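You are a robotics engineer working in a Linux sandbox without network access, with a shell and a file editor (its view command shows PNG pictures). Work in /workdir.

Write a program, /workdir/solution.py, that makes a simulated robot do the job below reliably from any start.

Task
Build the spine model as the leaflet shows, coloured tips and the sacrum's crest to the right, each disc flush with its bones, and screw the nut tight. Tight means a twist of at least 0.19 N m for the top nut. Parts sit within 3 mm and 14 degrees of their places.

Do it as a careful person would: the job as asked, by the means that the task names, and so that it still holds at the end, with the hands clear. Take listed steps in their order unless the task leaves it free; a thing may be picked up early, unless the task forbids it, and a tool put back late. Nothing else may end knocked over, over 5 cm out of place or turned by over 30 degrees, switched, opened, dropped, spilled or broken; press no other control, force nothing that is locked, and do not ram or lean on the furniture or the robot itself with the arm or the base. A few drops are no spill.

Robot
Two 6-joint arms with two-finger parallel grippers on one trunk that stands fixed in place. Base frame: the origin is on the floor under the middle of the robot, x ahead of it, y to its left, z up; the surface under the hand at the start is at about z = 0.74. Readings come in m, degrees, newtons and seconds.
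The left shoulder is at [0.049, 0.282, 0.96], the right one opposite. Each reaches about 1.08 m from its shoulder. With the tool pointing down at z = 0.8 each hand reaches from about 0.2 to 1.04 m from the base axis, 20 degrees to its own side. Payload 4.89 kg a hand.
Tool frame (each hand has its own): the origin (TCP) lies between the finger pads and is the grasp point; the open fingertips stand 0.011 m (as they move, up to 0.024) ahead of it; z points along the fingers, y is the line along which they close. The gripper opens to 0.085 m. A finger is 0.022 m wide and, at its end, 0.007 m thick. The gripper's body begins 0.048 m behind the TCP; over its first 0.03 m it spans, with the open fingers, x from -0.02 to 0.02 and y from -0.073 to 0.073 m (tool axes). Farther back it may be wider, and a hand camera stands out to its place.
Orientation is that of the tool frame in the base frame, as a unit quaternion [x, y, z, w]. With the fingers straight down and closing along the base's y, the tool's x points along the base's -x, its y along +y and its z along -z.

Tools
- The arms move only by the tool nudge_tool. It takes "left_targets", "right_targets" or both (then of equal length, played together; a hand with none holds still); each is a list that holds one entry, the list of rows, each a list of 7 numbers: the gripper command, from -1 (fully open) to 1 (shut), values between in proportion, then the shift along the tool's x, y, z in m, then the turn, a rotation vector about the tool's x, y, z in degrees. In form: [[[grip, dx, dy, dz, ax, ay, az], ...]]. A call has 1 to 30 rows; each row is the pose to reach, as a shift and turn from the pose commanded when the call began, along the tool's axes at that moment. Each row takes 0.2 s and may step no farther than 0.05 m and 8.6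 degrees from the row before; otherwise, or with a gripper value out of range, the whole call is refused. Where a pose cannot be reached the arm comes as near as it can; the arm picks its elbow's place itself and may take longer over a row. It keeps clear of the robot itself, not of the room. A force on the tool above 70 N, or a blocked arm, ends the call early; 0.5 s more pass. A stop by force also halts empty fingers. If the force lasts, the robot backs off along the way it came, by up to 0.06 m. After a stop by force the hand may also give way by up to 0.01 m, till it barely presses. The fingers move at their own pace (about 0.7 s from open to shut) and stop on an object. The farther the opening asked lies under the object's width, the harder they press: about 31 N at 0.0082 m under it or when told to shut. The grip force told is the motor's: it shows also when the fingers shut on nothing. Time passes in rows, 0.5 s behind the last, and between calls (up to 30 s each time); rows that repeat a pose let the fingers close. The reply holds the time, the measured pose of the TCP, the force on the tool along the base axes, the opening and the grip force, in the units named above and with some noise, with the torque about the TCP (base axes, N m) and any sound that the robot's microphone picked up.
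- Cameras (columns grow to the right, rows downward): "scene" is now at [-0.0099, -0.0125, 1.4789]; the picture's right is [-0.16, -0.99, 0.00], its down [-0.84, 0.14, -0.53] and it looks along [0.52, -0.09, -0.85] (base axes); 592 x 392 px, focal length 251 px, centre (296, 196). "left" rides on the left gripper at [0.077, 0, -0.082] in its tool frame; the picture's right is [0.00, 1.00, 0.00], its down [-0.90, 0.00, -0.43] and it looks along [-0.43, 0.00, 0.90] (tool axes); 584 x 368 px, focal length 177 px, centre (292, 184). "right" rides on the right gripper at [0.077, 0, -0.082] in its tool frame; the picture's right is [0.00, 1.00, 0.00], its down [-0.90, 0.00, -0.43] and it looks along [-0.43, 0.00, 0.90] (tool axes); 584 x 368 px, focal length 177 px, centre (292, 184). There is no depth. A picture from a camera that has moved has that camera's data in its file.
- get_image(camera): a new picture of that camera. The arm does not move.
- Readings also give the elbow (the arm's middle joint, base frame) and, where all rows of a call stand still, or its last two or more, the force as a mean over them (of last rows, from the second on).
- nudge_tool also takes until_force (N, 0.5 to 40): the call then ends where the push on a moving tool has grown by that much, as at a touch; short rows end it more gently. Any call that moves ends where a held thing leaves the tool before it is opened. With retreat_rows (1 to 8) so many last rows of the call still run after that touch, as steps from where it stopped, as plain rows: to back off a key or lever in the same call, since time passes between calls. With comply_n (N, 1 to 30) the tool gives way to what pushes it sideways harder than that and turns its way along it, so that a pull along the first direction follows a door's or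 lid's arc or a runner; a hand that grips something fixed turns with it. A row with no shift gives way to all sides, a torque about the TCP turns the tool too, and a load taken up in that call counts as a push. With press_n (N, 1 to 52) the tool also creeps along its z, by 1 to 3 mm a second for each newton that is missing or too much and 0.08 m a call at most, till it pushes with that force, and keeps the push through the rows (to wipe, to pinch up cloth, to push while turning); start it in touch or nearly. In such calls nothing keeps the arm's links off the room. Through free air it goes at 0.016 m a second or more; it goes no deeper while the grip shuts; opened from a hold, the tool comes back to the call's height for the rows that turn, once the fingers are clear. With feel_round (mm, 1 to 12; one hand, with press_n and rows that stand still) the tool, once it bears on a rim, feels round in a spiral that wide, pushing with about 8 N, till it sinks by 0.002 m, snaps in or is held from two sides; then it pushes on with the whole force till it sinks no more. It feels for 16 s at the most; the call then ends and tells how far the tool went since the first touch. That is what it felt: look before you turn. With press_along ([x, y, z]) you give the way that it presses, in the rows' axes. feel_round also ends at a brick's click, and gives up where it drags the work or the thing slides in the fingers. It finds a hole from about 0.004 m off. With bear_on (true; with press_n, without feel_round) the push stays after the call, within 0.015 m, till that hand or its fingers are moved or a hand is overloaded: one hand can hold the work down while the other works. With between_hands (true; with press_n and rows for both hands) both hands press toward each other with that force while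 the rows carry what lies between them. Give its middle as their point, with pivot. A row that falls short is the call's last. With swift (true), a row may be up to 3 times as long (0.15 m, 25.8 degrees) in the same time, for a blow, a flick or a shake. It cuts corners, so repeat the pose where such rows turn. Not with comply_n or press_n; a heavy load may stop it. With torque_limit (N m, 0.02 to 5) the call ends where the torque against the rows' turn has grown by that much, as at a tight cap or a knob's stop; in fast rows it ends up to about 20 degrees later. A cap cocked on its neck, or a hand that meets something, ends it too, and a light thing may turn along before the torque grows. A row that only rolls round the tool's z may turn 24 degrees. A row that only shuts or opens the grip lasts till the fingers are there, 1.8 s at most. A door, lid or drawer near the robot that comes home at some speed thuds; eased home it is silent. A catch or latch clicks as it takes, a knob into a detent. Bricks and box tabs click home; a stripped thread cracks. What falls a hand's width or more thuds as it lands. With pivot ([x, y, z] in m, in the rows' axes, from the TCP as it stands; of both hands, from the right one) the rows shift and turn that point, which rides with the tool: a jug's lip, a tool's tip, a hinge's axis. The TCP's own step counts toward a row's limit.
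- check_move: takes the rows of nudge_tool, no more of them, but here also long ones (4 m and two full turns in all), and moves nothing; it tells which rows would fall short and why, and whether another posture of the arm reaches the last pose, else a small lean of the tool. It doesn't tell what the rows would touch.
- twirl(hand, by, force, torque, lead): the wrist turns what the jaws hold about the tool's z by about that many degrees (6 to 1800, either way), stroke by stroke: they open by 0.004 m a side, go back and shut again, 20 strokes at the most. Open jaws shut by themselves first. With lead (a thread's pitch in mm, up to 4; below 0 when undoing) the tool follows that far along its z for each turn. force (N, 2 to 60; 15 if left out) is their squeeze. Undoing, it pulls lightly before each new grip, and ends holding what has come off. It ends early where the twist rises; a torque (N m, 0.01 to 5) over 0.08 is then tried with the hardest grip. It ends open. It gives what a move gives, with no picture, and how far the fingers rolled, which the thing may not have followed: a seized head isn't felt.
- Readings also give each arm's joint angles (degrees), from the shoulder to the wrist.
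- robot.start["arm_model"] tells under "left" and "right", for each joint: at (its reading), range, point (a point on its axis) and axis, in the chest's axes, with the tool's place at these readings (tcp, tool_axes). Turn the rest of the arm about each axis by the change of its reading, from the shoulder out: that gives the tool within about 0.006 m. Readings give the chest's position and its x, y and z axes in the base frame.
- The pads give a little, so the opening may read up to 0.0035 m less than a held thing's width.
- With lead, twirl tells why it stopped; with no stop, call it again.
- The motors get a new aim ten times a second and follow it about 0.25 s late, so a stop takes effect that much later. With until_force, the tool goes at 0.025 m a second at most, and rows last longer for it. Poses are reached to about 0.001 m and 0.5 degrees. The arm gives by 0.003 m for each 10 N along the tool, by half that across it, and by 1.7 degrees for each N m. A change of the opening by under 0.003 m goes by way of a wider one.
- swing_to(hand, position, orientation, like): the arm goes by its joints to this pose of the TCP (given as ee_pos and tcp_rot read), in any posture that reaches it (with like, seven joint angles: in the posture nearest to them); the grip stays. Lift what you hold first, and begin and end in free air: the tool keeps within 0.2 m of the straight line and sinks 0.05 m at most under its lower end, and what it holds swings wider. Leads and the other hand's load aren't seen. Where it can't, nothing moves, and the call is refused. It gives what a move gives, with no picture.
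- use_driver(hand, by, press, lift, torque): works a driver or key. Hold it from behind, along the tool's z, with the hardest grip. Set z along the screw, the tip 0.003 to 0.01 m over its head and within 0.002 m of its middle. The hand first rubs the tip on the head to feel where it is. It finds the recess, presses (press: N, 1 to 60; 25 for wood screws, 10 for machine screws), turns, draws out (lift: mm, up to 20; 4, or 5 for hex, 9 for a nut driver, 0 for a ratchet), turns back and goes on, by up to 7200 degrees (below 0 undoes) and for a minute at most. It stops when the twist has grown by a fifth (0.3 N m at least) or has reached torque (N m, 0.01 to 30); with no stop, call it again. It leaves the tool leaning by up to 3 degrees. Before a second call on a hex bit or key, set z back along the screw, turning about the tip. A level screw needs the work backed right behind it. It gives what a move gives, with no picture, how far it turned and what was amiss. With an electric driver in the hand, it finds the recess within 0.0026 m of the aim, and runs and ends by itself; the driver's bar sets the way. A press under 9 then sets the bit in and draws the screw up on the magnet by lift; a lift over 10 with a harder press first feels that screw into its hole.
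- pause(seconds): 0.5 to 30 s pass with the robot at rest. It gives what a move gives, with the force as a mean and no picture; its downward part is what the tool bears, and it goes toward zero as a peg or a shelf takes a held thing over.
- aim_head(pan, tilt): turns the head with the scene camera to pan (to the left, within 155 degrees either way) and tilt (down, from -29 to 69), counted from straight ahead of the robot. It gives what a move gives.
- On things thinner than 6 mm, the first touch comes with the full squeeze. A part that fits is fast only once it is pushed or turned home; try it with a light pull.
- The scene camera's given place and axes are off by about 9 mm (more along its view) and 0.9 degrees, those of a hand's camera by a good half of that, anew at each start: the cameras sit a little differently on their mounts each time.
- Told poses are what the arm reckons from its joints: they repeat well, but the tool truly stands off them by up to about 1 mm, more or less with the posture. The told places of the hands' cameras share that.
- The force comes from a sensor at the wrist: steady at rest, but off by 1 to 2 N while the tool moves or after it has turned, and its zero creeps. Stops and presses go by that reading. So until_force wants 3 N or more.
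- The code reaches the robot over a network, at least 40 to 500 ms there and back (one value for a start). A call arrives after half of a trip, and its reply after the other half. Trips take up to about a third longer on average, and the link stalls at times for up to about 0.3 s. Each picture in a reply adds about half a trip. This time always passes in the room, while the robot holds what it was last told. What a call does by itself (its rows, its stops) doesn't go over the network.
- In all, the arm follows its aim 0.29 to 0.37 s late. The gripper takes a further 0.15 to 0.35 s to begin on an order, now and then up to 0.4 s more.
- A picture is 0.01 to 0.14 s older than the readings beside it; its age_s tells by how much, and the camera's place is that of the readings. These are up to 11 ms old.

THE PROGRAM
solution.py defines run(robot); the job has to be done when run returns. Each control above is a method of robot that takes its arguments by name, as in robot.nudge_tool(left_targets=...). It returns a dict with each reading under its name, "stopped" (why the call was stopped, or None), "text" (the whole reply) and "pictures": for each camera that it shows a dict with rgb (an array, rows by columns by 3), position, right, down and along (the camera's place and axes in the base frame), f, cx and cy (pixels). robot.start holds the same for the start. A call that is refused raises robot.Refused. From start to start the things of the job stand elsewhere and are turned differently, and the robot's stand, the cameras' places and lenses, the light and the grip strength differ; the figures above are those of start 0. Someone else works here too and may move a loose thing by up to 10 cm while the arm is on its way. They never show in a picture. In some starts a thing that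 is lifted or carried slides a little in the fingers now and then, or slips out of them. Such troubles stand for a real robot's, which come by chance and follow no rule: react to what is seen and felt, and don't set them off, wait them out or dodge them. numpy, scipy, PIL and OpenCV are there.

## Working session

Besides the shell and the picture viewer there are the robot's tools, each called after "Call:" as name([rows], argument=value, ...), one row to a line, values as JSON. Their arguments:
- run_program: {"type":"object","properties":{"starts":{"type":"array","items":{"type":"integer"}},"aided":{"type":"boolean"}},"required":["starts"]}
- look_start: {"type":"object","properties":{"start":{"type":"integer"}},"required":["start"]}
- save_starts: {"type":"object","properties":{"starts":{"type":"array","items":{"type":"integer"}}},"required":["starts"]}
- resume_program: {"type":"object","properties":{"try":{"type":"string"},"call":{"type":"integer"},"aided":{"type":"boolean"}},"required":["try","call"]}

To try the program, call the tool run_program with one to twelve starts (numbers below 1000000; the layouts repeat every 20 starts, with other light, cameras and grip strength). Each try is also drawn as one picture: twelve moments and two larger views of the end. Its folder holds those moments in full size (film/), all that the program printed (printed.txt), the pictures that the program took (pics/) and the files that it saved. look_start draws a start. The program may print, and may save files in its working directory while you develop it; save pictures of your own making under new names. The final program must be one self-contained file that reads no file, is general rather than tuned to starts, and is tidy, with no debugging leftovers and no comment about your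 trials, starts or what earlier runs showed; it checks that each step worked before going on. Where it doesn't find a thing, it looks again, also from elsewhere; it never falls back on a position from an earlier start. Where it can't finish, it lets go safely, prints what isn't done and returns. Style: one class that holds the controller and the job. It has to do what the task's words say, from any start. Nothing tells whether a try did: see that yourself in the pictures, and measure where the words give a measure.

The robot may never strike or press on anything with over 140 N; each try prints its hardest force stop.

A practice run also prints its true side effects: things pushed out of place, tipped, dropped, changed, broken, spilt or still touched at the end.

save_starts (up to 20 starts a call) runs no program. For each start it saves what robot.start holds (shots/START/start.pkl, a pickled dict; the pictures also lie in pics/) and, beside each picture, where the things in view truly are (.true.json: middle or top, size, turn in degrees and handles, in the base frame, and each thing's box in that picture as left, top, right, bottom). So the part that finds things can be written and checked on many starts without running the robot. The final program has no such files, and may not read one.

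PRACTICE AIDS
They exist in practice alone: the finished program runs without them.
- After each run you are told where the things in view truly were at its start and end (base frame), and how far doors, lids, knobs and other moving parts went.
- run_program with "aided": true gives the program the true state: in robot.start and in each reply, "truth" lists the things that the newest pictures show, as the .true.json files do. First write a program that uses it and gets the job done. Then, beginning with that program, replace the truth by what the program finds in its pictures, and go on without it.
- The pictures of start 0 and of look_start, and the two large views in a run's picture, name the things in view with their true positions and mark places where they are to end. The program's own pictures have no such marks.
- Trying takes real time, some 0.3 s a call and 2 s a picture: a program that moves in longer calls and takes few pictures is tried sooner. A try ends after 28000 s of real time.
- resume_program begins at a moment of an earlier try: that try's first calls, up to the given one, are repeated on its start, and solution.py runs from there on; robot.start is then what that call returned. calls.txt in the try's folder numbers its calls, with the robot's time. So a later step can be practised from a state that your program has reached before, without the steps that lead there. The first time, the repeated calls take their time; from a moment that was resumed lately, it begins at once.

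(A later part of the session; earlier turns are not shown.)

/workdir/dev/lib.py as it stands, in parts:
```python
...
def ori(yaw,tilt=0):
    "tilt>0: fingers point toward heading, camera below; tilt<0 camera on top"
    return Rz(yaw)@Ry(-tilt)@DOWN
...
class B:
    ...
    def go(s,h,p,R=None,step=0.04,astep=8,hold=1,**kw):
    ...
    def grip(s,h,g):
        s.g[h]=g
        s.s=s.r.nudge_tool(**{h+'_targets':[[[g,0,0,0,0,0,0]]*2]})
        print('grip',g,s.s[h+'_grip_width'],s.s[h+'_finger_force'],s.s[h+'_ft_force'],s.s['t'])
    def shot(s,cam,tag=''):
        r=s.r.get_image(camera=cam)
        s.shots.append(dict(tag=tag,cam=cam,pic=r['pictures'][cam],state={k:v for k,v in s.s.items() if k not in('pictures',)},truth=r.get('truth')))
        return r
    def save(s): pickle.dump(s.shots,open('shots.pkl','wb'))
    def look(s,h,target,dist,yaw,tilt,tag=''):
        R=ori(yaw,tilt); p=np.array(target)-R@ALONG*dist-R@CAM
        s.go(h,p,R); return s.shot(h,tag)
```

```bash
cd /workdir; ls -R runs/003_start0 | head -60; head -c 3000 runs/003_start0/printed.txt; head -20 runs/003_start0/calls.txt | cut -c1-200
cat > dev/mont.py <<'E'
import sys,pickle,numpy as np,cv2
def mont(ims,out,cols=2,scale=1.5):
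    ims=[cv2.resize(i,None,fx=scale,fy=scale,interpolation=cv2.INTER_CUBIC) if scale!=1 else i for i in ims]
    h=max(i.shape[0] for i in ims); w=max(i.shape[1] for i in ims)
    rows=-(-len(ims)//cols); W=np.zeros((rows*h,cols*w,3),np.uint8)
    for k,i in enumerate(ims): W[k//cols*h:k//cols*h+i.shape[0],k%cols*w:k%cols*w+i.shape[1]]=i
    cv2.imwrite(out,W[...,::-1])
E
python3 -c "
import sys;sys.path.insert(0,'dev')
from mont import *
S=pickle.load(open('runs/003_start0/shots.pkl','rb'))
mont([np.ascontiguousarray(s['pic']['rgb'][::-1,::-1]) for s in S[2:8]],'pics/m2.png',2,1.7)
mont([s['pic']['rgb'] for s in S[8:]],'pics/m3.png',2,1.5)
"
```

```text
runs/003_start0:
calls.txt
film
film.png
pics
printed.txt
shots.pkl
solution.py

runs/003_start0/film:
00_0s.png
01_0s.png
02_7s.png
03_13s.png
04_20s.png
05_25s.png
06_31s.png
07_32s.png
08_37s.png
09_43s.png
10_48s.png
11_52s.png

runs/003_start0/pics:
000_left.json
000_left.png
000_right.json
000_right.png
000_scene.json
000_scene.png
001_scene.json
001_scene.png
004_left.json
004_left.png
007_left.json
007_left.png
009_left.json
009_left.png
011_left.json
011_left.png
014_left.json
014_left.png
016_left.json
016_left.png
019_left.json
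019_left.png
023_left.json
023_left.png
025_left.json
025_left.png
028_left.json
028_left.png
029_scene.json
029_scene.png
033_left.json
033_left.png
035_left.json
035_left.png
038_left.json
038_left.png
['Refused', 'start']
taken
dict_keys(['stopped', 'text', 'taken', 'truth', 'pictures'])
left t 2.5 err [-0.2  0.4 -0.1] [-0.14 -0.02  0.08] F [0.7, 0.7, 1.0] w 0.0852 [17.1, 2.7, 0.0, 105.6, 137.2, 98.4, 15.1] []
t: 2.5
left_ee_pos: [0.5998, 0.1504, 1.0999]
left_tcp_rot: [-0.001, 0.966, -0.001, 0.259]
left_ft_force: [0.7, 0.7, 1.0]
left_moment: [-0.15, 0.18, -0.05]
left_grip_width: 0.0852
left_finger_force: 0.0
left_joint angles: [17.1, 2.7, 0.0, 105.6, 137.2, 98.4, 15.1]
left_elbow: [0.0771, 0.407, 1.3852]
right_ee_pos: [0.643, -0.4396, 1.0761]
right_tcp_rot: [0.0, 1.0, 0.0, 0.0]
right_ft_force: [0.5, 0.0, -0.4]
right_moment: [-0.01, 0.07, 0.0]
right_grip_width: 0.0852
right_finger_force: 0.0
right_joint angles: [-15.2, 10.9, 0.0, 87.7, 98.6, 90.0, -15.2]
right_elbow: [0.1401, -0.4342, 1.377]
left joints allow a turn about the tool's z of: [190.0, -160.0]
chest position: [-0.0001, -0.0001, 0.9601]
chest axes: [[1.0, 0.0, 0.0], [0.0, 1.0, 0.0], [0.0, 0.0, 1.0]]
head pan, tilt: [-9.4, 57.9]
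left t 4.8 err [-0.6 -0.6 -0.6] [-0.14  0.09  0.08] F [0.5, 1.3, 0.3] w 0.0852 [29.7, 23.0, 0.0, 91.3, 140.8, 104.3, 26.5] []
left t 7.3 err [ 0.8 -0.2  0.9] [ 0.22 -0.02  0.06] F [0.7, 0.8, 0.7] w 0.0852 [16.6, 27.1, 0.0, 85.8, 141.7, 98.5, 14.4] []
left t 9.8 err [-0.6  0.2 -0.3] [ 0.03  0.2  -0.11] F [0.5, 0.8, 0.9] w 0.0852 [25.2, 34.3, 0.0, 74.1, 135.8, 102.2, 22.0] []
left t 12.2 err [-0.3 -0.5  0.4] [ 0.06 -0.16 -0.22] F [0.9, 1.3, 0.4] w 0.0852 [32.8, 44.2, 0.0, 56.8, 127.2, 105.7, 28.9] []
left t 14.7 err [ 0.1  0.2 -0.2] [-0.07  0.1   0.34] F [1.1, 0.7, 0.2] w 0.0852 [33.0, 45.3, 0.0, 64.4, 128.3, 101.7, 31.4] []
left t 17.2 err [ 0.6  0.2 -0.4] [-0.05 -0.26 -0.36] F [0.2, 0.3, 0.7] w 0.0852 [25.5, 36.2, 0.0, 81.0, 137.5, 99.3, 23.5] []
left t 19.6 err [ 0.  -0.1  0.4] [0.09 0.1  0.13] F [0.0, 0.6, 0.1] w 0.0852 [16.7, 29.3, 0.0, 92.5, 142.9, 96.3, 15.7] []
left t 22.5 err [-0.7  0.3  0. ] [-0.23 -0.23  0.11] F [0.0, -0.4, 0.3] w 0.0852 [14.9, 10.0, 0.0, 100.4, 110.7, 89.9, 15.1] []
left t 24.7 err [-0.5  0.5  0.4] [-0.11  0.11  0.11] F [0.2, -0.2, 0.5] w 0.0852 [15.9, 20.4, 0.0, 116.4, 136.7, 89.9, 16.0] []
left t 26.7 err [0.1 0.5 0. ] [ 0.23  0.11 -0.23] F [0.6, 0.3, 0.2] w 0.0852 [16.9, 20.3, 0.0, 121.2, 141.3, 90.2, 16.7] []
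left t 30.9 err [-0.3 -0.3 -0.1] [ 0.08 -0.08  0.16] F [0.7, 0.7, 1.4] w 0.0852 [17.0, 20.2, 0.0, 121.3, 141.6, 90.1, -72.9] []
left t 34.6 err [ 0.1 -0.3  0. ] [ 0.08 -0.08  0.16] F [0.3, 0.9, 1.5] w 0.0852 [17.0, 1.4, 0.0, 102.3, 103.8, 90.1, -72.9] []
left t 37.1 err [-0.9  0.2  0.3] [ 0.08 -0.08 -0.32] F [0.3, 1.6, 1.5] w 0.0852 [38.7, 18.8, 0.0, 79.9, 98.8, 90.1, -51.6] []
left t 39.7 err [ 0.  -0.3  0.6] [-0.16  0.2   0.11] F [0.7, 2.0, 0.2] w 0.0852 [31.3, 12.5, 0.0, 97.4, 126.6, 64.6, -54.8] []
left t 42.9 err [0.1 0.6 0. ] [ 0.   -0.12 -0.19] F [0.0, 0.4, 2.4] w 0.0852 [47.4, 37.1, 0.0, 49.7, 67.9, 106.8, -40.0] []
left t 45.8 err [ 0.  -0.3 -0.8] [-0.16  0.32 -0.08] F [0.3, -0.3, 1.4] w 0.0852 [26.9, 24.3, 0.0, 72.41 0.2 s get_image
2 2.5 s nudge_tool
3 4.8 s nudge_tool
4 5.1 s get_image
5 7.3 s nudge_tool
6 7.8 s get_image
7 9.8 s nudge_tool
8 10.2 s get_image
9 12.2 s nudge_tool
10 12.6 s get_image
11 14.7 s nudge_tool
12 15.1 s get_image
13 17.2 s nudge_tool
14 17.6 s get_image
15 19.6 s nudge_tool
16 20.0 s get_image
17 22.5 s nudge_tool
18 24.7 s nudge_tool
19 25.1 s get_image
20 26.7 s nudge_tool
```

View /workdir/pics/m2.png

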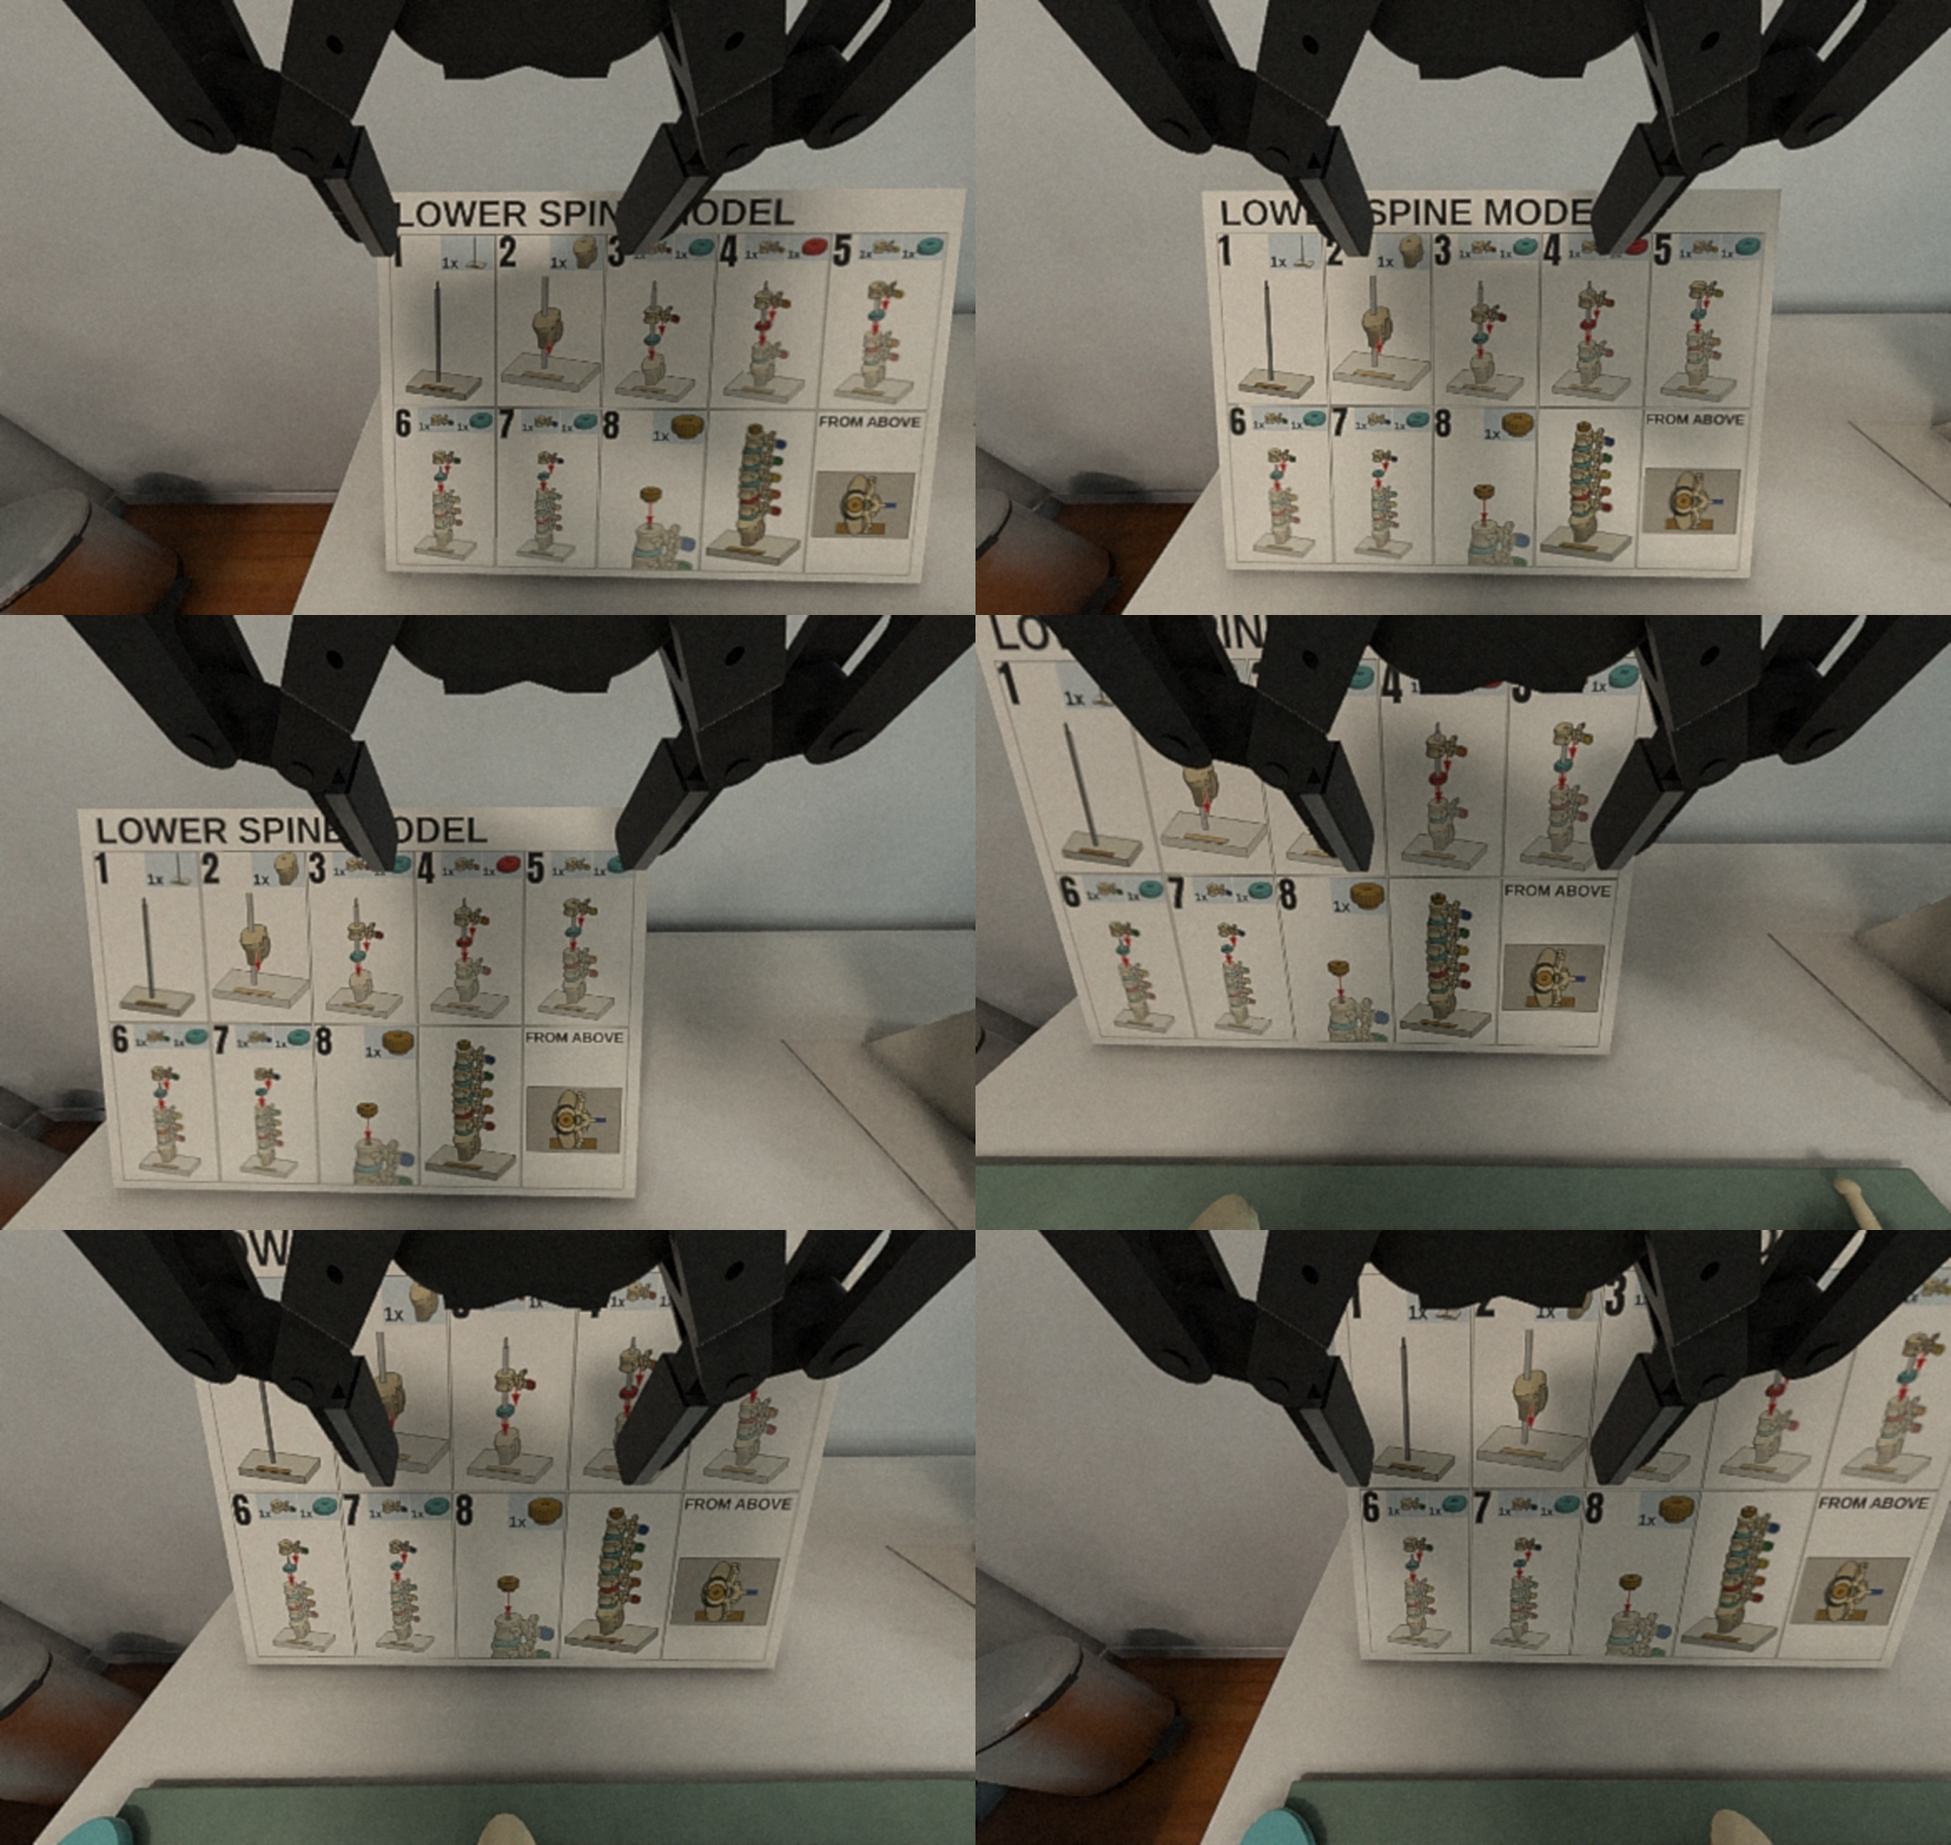

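View /workdir/pics/m3.png

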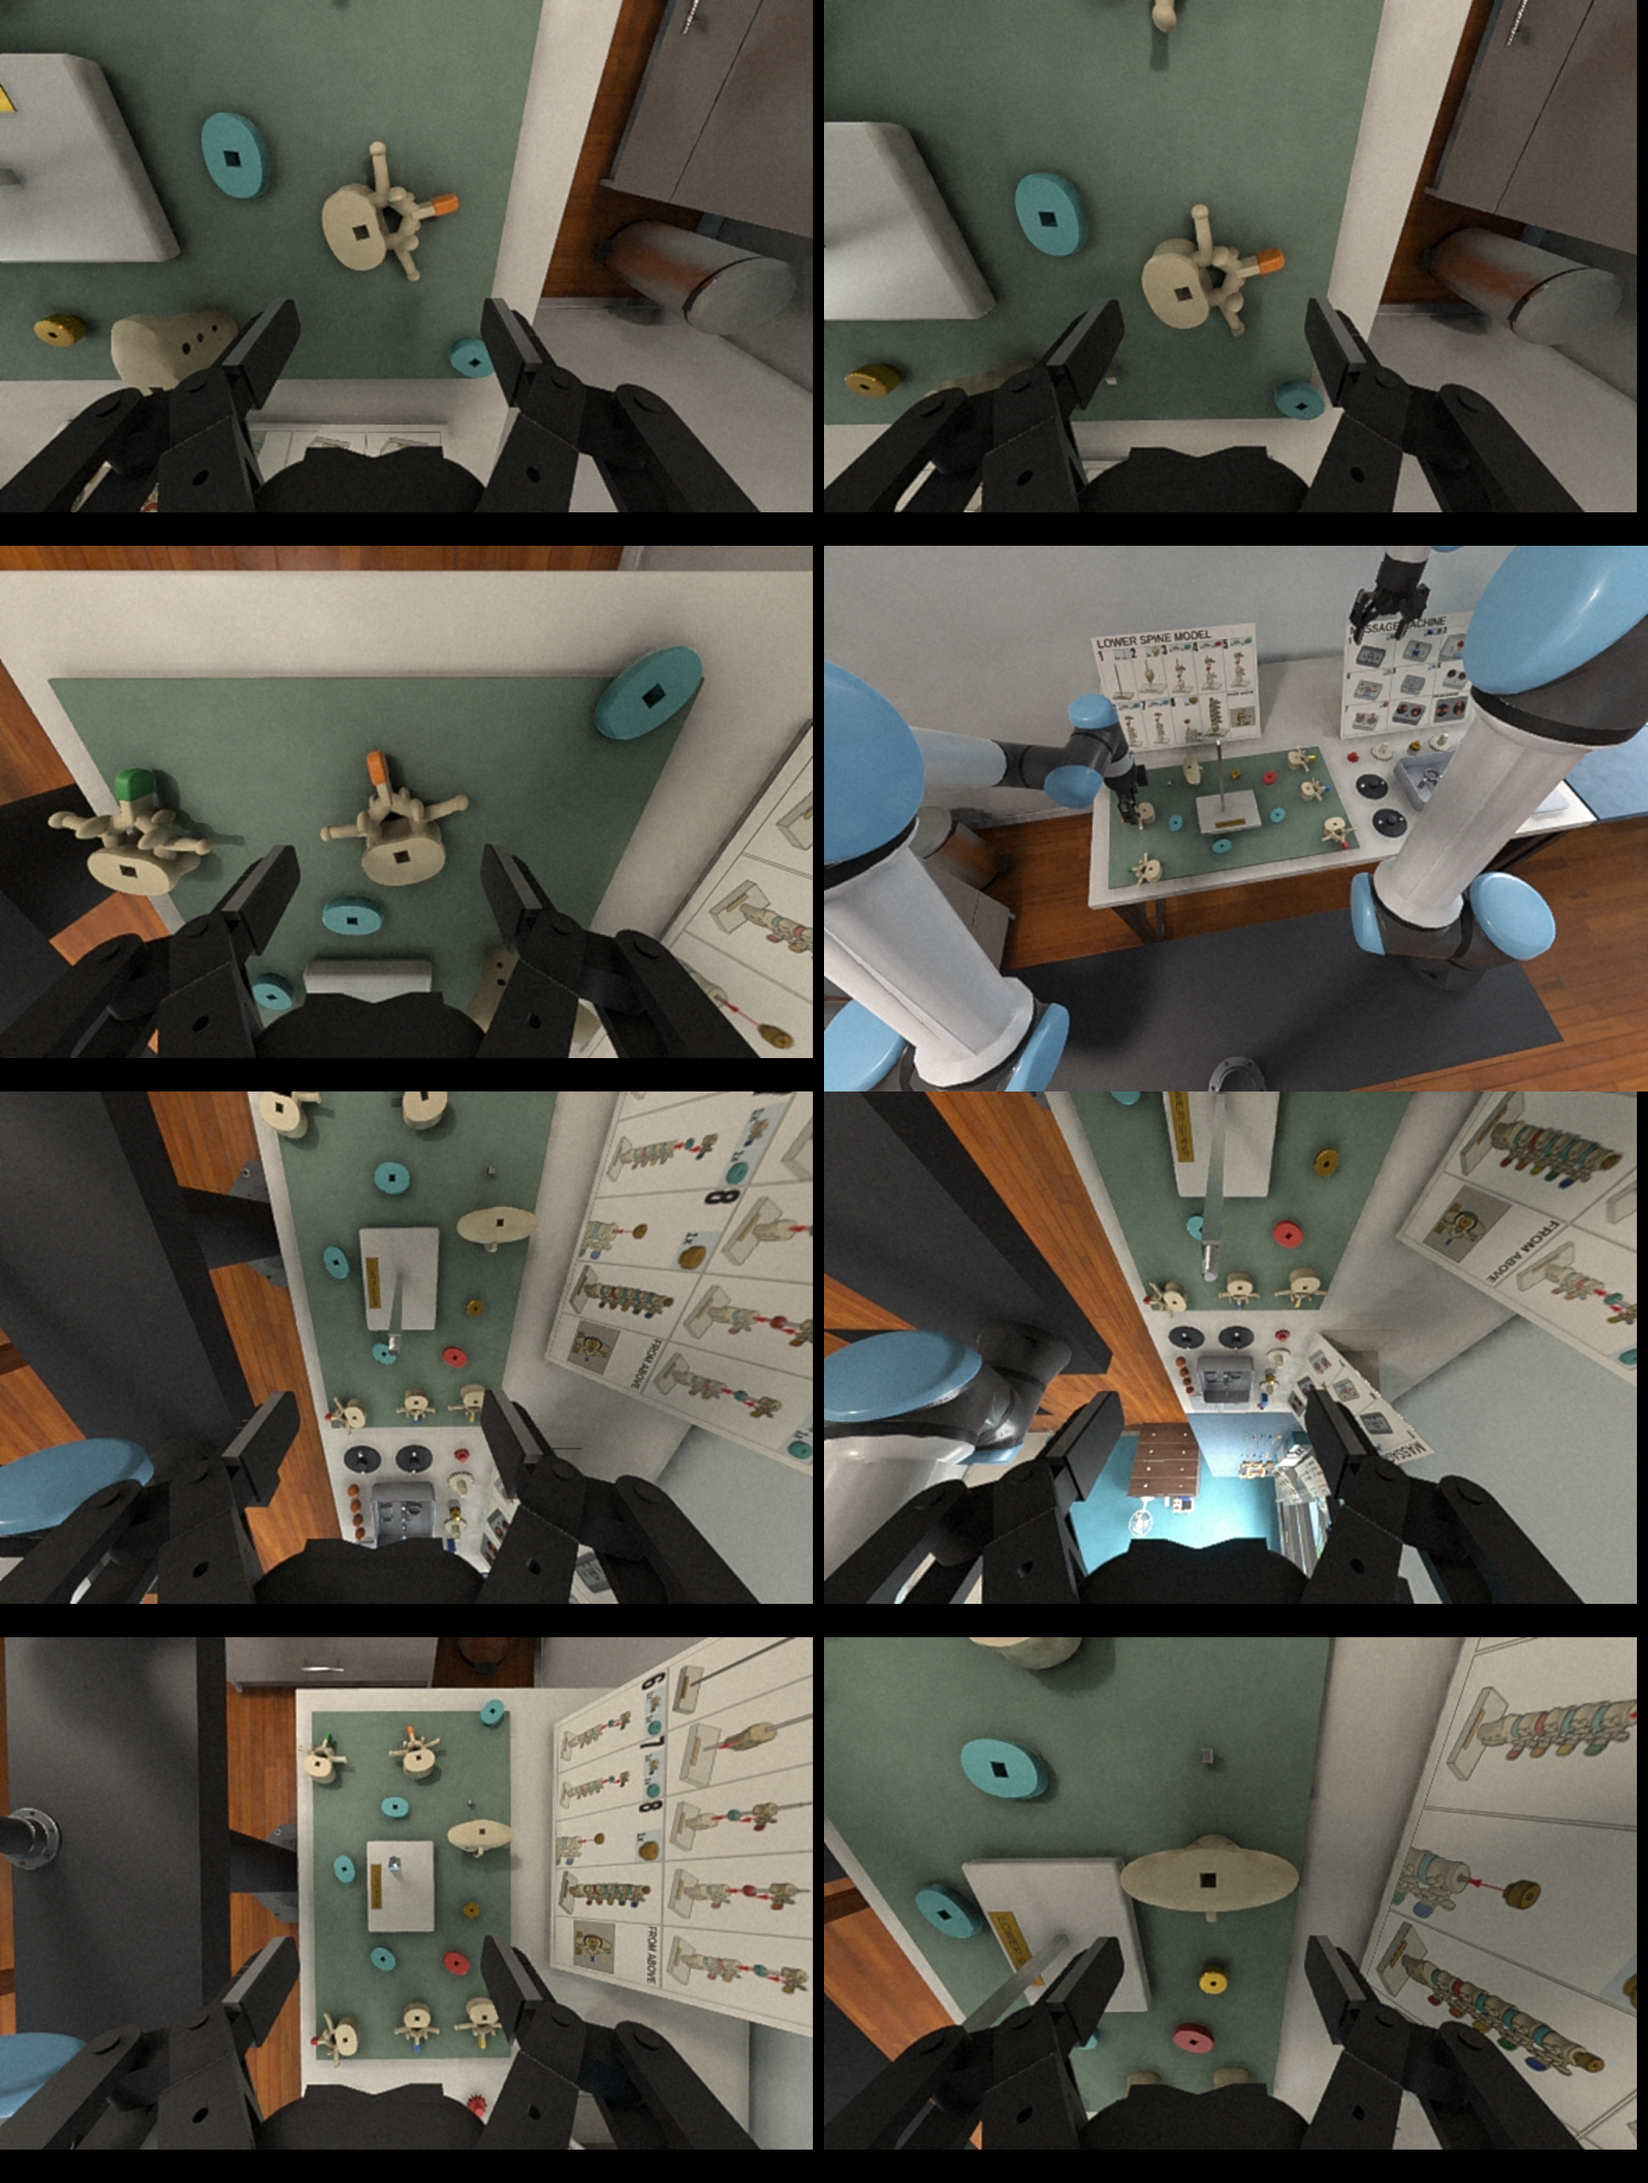

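```bash
cd /workdir; cat > dev/e2.py <<'E'
def run(robot):
    b=B(robot)
    rod=np.array([0.465,-0.075,1.01])
    # gripper seen from the other hand
    b.go('right',[0.55,-0.2,1.2],ori(0,0))
    b.go('left',[0.55,0.1,1.25],ori(-90,40))
    b.look('left',[0.54,-0.2,1.27],0.2,-90,64,'gripper')
    b.grip('right',0.1); b.shot('left','gripper'); b.shot('right','fingers')
    b.go('right',[0.55,-0.23,1.2],ori(-90,0)); b.shot('left','gripper')
    b.grip('right',-1)
    b.go('right',[0.55,-0.45,1.1],ori(0,0))
    b.go('left',[0.465,0.0,1.2],ori(-90,64))
    # rod top
    b.look('left',rod+[0,0,0.012],0.045,-90,64,'rod')
    b.look('left',rod+[0,0,0.012],0.045,-45,64,'rod')
    b.look('left',rod+[0,0,0.012],0.045,0,64,'rod')
    b.look('left',rod+[0,0,0.03],0.045,0,50,'rod')
    b.go('left',[0.5,0.1,1.15],ori(-60,30))
    # stand
    b.go('left',[0.465,0.03,0.86],ori(-90,30)); b.shot('left','stand')
    # sacrum
    b.go('left',[0.587,0.03,0.85],ori(-90,30))
    b.go('left',[0.587,-0.015,0.84],ori(-90,50)); b.shot('left','sacrum')
    b.go('left',[0.597,-0.015,0.84],ori(-45,50)); b.shot('left','sacrum')
    b.go('left',[0.597,0.1,0.9],ori(-45,20));
    # vertebra
    for yaw in (-130,-76,-20,14,60):
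        b.go('left',[0.491,0.149,0.82],ori(yaw,25)); b.shot('left','vert')
    b.go('left',[0.511,0.149,0.82],ori(14,45)); b.shot('left','vert')
    b.go('left',[0.491,0.149,0.82],ori(14,-35)); b.shot('left','vert')
    b.go('left',[0.457,0.058,0.80],ori(0,-35)); b.shot('left','disc')
    b.go('left',[0.55,0.3,1.1],ori(0,0))
    b.go('right',[0.583,-0.2,0.9],ori(90,0)); b.shot('right','nut')
    b.go('right',[0.583,-0.116,0.77],ori(90,0)); b.shot('right','nut')
    b.go('right',[0.583,-0.116,0.81],ori(90,30))
    b.go('right',[0.583,-0.06,0.81],ori(90,45)); b.shot('right','nut')
    b.go('right',[0.583,-0.06,0.85],ori(90,45));
    b.go('right',[0.587,0.01,0.84],ori(90,45)); b.shot('right','sacrum')
    b.go('right',[0.587,-0.2,0.9],ori(90,0));
    for yaw in (90,30,-30,-90):
        b.go('right',[0.49,-0.3,0.82],ori(yaw,0)); b.shot('right','vert')
    b.go('right',[0.55,-0.45,1.1],ori(0,0))
    b.save()
E
cat dev/lib.py dev/e2.py > solution.py
```

```text
(no output)
```

Call:
run_program(starts=[0], aided=true)

```text
start 0: the program ran to its end; ended at 116 s after 66 calls; force stops 0; side effects: none; picture: runs/004_start0/film.png
truly, at the start (base frame, m): model sacrum middle [0.587, -0.004, 0.779], turned -90.0 degrees; spinal disc middle [0.371, -0.045, 0.754], turned -163.0 degrees; red-tipped vertebra middle [0.351, -0.328, 0.764], turned -170.0 degrees; spinal disc middle [0.558, -0.206, 0.754], turned -123.0 degrees; orange-tipped vertebra middle [0.491, 0.149, 0.764], turned 104.0 degrees; spinal disc middle [0.434, -0.197, 0.754], turned 50.0 degrees; yellow-tipped vertebra middle [0.6, -0.308, 0.764], turned -90.0 degrees; spinal disc middle [0.457, 0.058, 0.754], turned -94.0 degrees; green-tipped vertebra middle [0.339, 0.141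, 0.764], turned 75.0 degrees; spinal disc middle [0.621, 0.216, 0.754], turned 139.0 degrees; blue-tipped vertebra middle [0.49, -0.314, 0.764], turned -90.0 degrees; top nut middle [0.583, -0.116, 0.756], turned -169.0 degrees; idler gear middle [0.595, -0.46, 0.75], turned -90.0 degrees; drive gear middle [0.6, -0.55, 0.761], turned -90.0 degrees; machine leaflet middle [0.769, -0.66, 0.873], turned -90.0 degrees; kneading disc middle [0.488, -0.475, 0.751], turned -90.0 degrees
truly, at the end (base frame, m): model sacrum middle [0.587, -0.004, 0.779], turned -90.0 degrees; spinal disc middle [0.371, -0.045, 0.754], turned -163.0 degrees; red-tipped vertebra middle [0.351, -0.328, 0.764], turned -170.0 degrees; spinal disc middle [0.558, -0.206, 0.754], turned -123.0 degrees; orange-tipped vertebra middle [0.491, 0.149, 0.764], turned 104.0 degrees; spinal disc middle [0.434, -0.197, 0.754], turned 50.0 degrees; yellow-tipped vertebra middle [0.6, -0.308, 0.764], turned -90.0 degrees; spinal disc middle [0.457, 0.058, 0.754], turned -94.0 degrees; green-tipped vertebra middle [0.339, 0.141, 0.764], turned 75.0 degrees; spinal disc middle [0.621, 0.216, 0.754], turned 139.0 degrees; blue-tipped vertebra middle [0.49, -0.314, 0.764], turned -90.0 degrees; top nut middle [0.583, -0.116, 0.756], turned -169.0 degrees; idler gear middle [0.595, -0.46, 0.75], turned -90.0 degrees; kneading disc middle [0.488, -0.475, 0.751], turned -90.0 degrees; drive gear middle [0.6, -0.55, 0.761], turned -90.0 degrees; gear motor middle [0.59, -0.64, 0.76], turned -90.0 degrees
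6] F [-0.2, 1.2, 1.1] w 0.0852 [5.3, 17.6, 0.0, 132.7, 158.8, 66.6, -69.0] []
left t 62.1 err [ 0.7  0.  -0.2] [-0.25  0.19  0.01] F [0.8, 0.7, 0.9] w 0.0852 [15.9, 20.1, 0.0, 137.3, 182.3, 88.1, -3.6] []
left t 64.8 err [-0.7  0.5  0. ] [ 0.21 -0.24  0.05] F [0.0, 0.4, 0.0] w 0.0852 [24.3, 21.4, 0.0, 132.3, 173.9, 105.5, 35.6] []
left t 67.9 err [ 0.3 -0.1  0.7] [-0.06  0.01  0.11] F [0.6, -0.2, 0.4] w 0.0852 [28.6, 23.3, 0.0, 119.3, 143.2, 115.0, 88.6] []
left t 71.0 err [-0.1  0.  -0.3] [ 0.02 -0.01  0.06] F [0.5, 1.0, 0.8] w 0.0852 [29.1, 33.5, 0.0, 133.9, 203.5, 118.9, 33.5] []
left t 75.0 err [0.4 0.3 0.7] [ 0.16  0.1  -0.08] F [-0.1, -2.0, -0.8] w 0.0852 [10.2, 30.6, 0.0, 99.6, 97.4, 76.5, 20.2] []
left t 77.4 err [-0.4 -0.6 -0.4] [-0.1   0.02 -0.33] F [0.1, -1.5, -0.3] w 0.0852 [22.1, 35.8, 0.0, 94.3, 97.1, 77.5, 18.2] []
left t 81.2 err [-1.6  0.6  0.7] [ 0.   -0.23  0.23] F [0.0, 0.0, -0.1] w 0.0852 [-1.7, -0.8, 0.0, 97.1, 96.5, 90.0, -1.6] []
right t 84.8 err [-0.9 -0.5 -0.7] [0. 0. 0.] F [3.5, -2.9, 3.2] w 0.0852 [9.1, 17.6, 0.0, 107.2, 124.8, 90.0, -80.9] []
right t 87.5 err [ 0.  -0.2 -0.3] [-0.16 -0.32  0.49] F [3.5, -3.0, 3.2] w 0.0852 [17.5, 34.1, 0.0, 106.0, 140.3, 90.3, -73.0] []
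right t 90.1 err [ 0.6 -0.6  0.1] [ 0.1   0.1  -0.06] F [3.8, -3.1, 2.7] w 0.0852 [5.2, 29.2, 0.0, 114.7, 146.9, 60.0, -83.9] []
right t 91.8 err [ 0.2  0.1 -0.1] [-0.18 -0.11  0.04] F [4.0, -4.0, 3.0] w 0.0852 [6.0, 34.7, 0.0, 114.9, 155.6, 45.6, -81.6] []
right t 94.1 err [0.1 0.3 0.3] [-0.1   0.24 -0.16] F [4.0, -3.4, 2.5] w 0.0852 [6.0, 29.7, 0.0, 114.3, 149.8, 45.4, -81.4] []
right t 95.8 err [-0.6  0.   0.3] [ 0.33 -0.26 -0.02] F [4.0, -3.6, 3.6] w 0.0852 [12.9, 35.2, 0.0, 109.3, 157.6, 46.2, -71.9] []
right t 98.8 err [0.4 0.4 0.4] [0.08 0.08 0.  ] F [4.0, -2.0, 3.2] w 0.0852 [9.1, 18.1, 0.0, 106.3, 124.4, 89.9, -81.0] []
right t 101.0 err [-0.5 -0.6  0.2] [-0.24  0.08  0.  ] F [4.1, -2.0, 2.6] w 0.0852 [-1.8, 12.2, 0.0, 130.8, 143.0, 90.2, -91.8] []
right t 104.4 err [0.6 0.  0. ] [-0.22 -0.06  0.13] F [1.4, -0.8, 0.7] w 0.0852 [-1.8, 12.3, 0.0, 130.7, 143.0, 90.2, -31.8] []
right t 107.8 err [-0.5 -0.1  0.2] [-0.03 -0.11 -0.13] F [-0.8, 0.8, -1.6] w 0.0852 [-1.8, 12.2, 0.0, 130.9, 143.2, 90.0, 28.3] []
right t 111.2 err [0.4 0.1 0.1] [ 0.32  0.   -0.08] F [-2.7, 2.6, -4.2] w 0.0852 [-2.0, 12.2, 0.0, 130.8, 143.1, 89.7, 88.0] []
right t 115.3 err [ 0.8  0.6 -0.1] [0.   0.   0.11] F [0.4, 0.2, -1.2] w 0.0852 [-19.3, -2.3, 0.0, 98.5, 96.3, 90.0, -19.4] []
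```

```bash
cd /workdir; python3 -c "
import sys;sys.path.insert(0,'dev')
from mont import *
S=pickle.load(open('runs/004_start0/shots.pkl','rb'))
print([(i,s['tag']) for i,s in enumerate(S)])
f=lambda i: np.ascontiguousarray(S[i]['pic']['rgb'][::-1,::-1])
g=lambda a: (255*(a/255.)**0.55).astype(np.uint8)
mont([g(f(i)[60:340,150:430]) for i in (0,1,3)]+[f(i)[88:368,150:430] for i in (4,5,6)],'pics/m2.png',3,1.9)
mont([f(i)[40:300,120:460] for i in (9,10,11,13,14,16,17,21,22)],'pics/m3.png',3,1.6)
"
```

```text
[(0, 'gripper'), (1, 'gripper'), (2, 'fingers'), (3, 'gripper'), (4, 'rod'), (5, 'rod'), (6, 'rod'), (7, 'rod'), (8, 'stand'), (9, 'sacrum'), (10, 'sacrum'), (11, 'vert'), (12, 'vert'), (13, 'vert'), (14, 'vert'), (15, 'vert'), (16, 'vert'), (17, 'vert'), (18, 'disc'), (19, 'nut'), (20, 'nut'), (21, 'nut'), (22, 'sacrum'), (23, 'vert'), (24, 'vert'), (25, 'vert'), (26, 'vert')]
```

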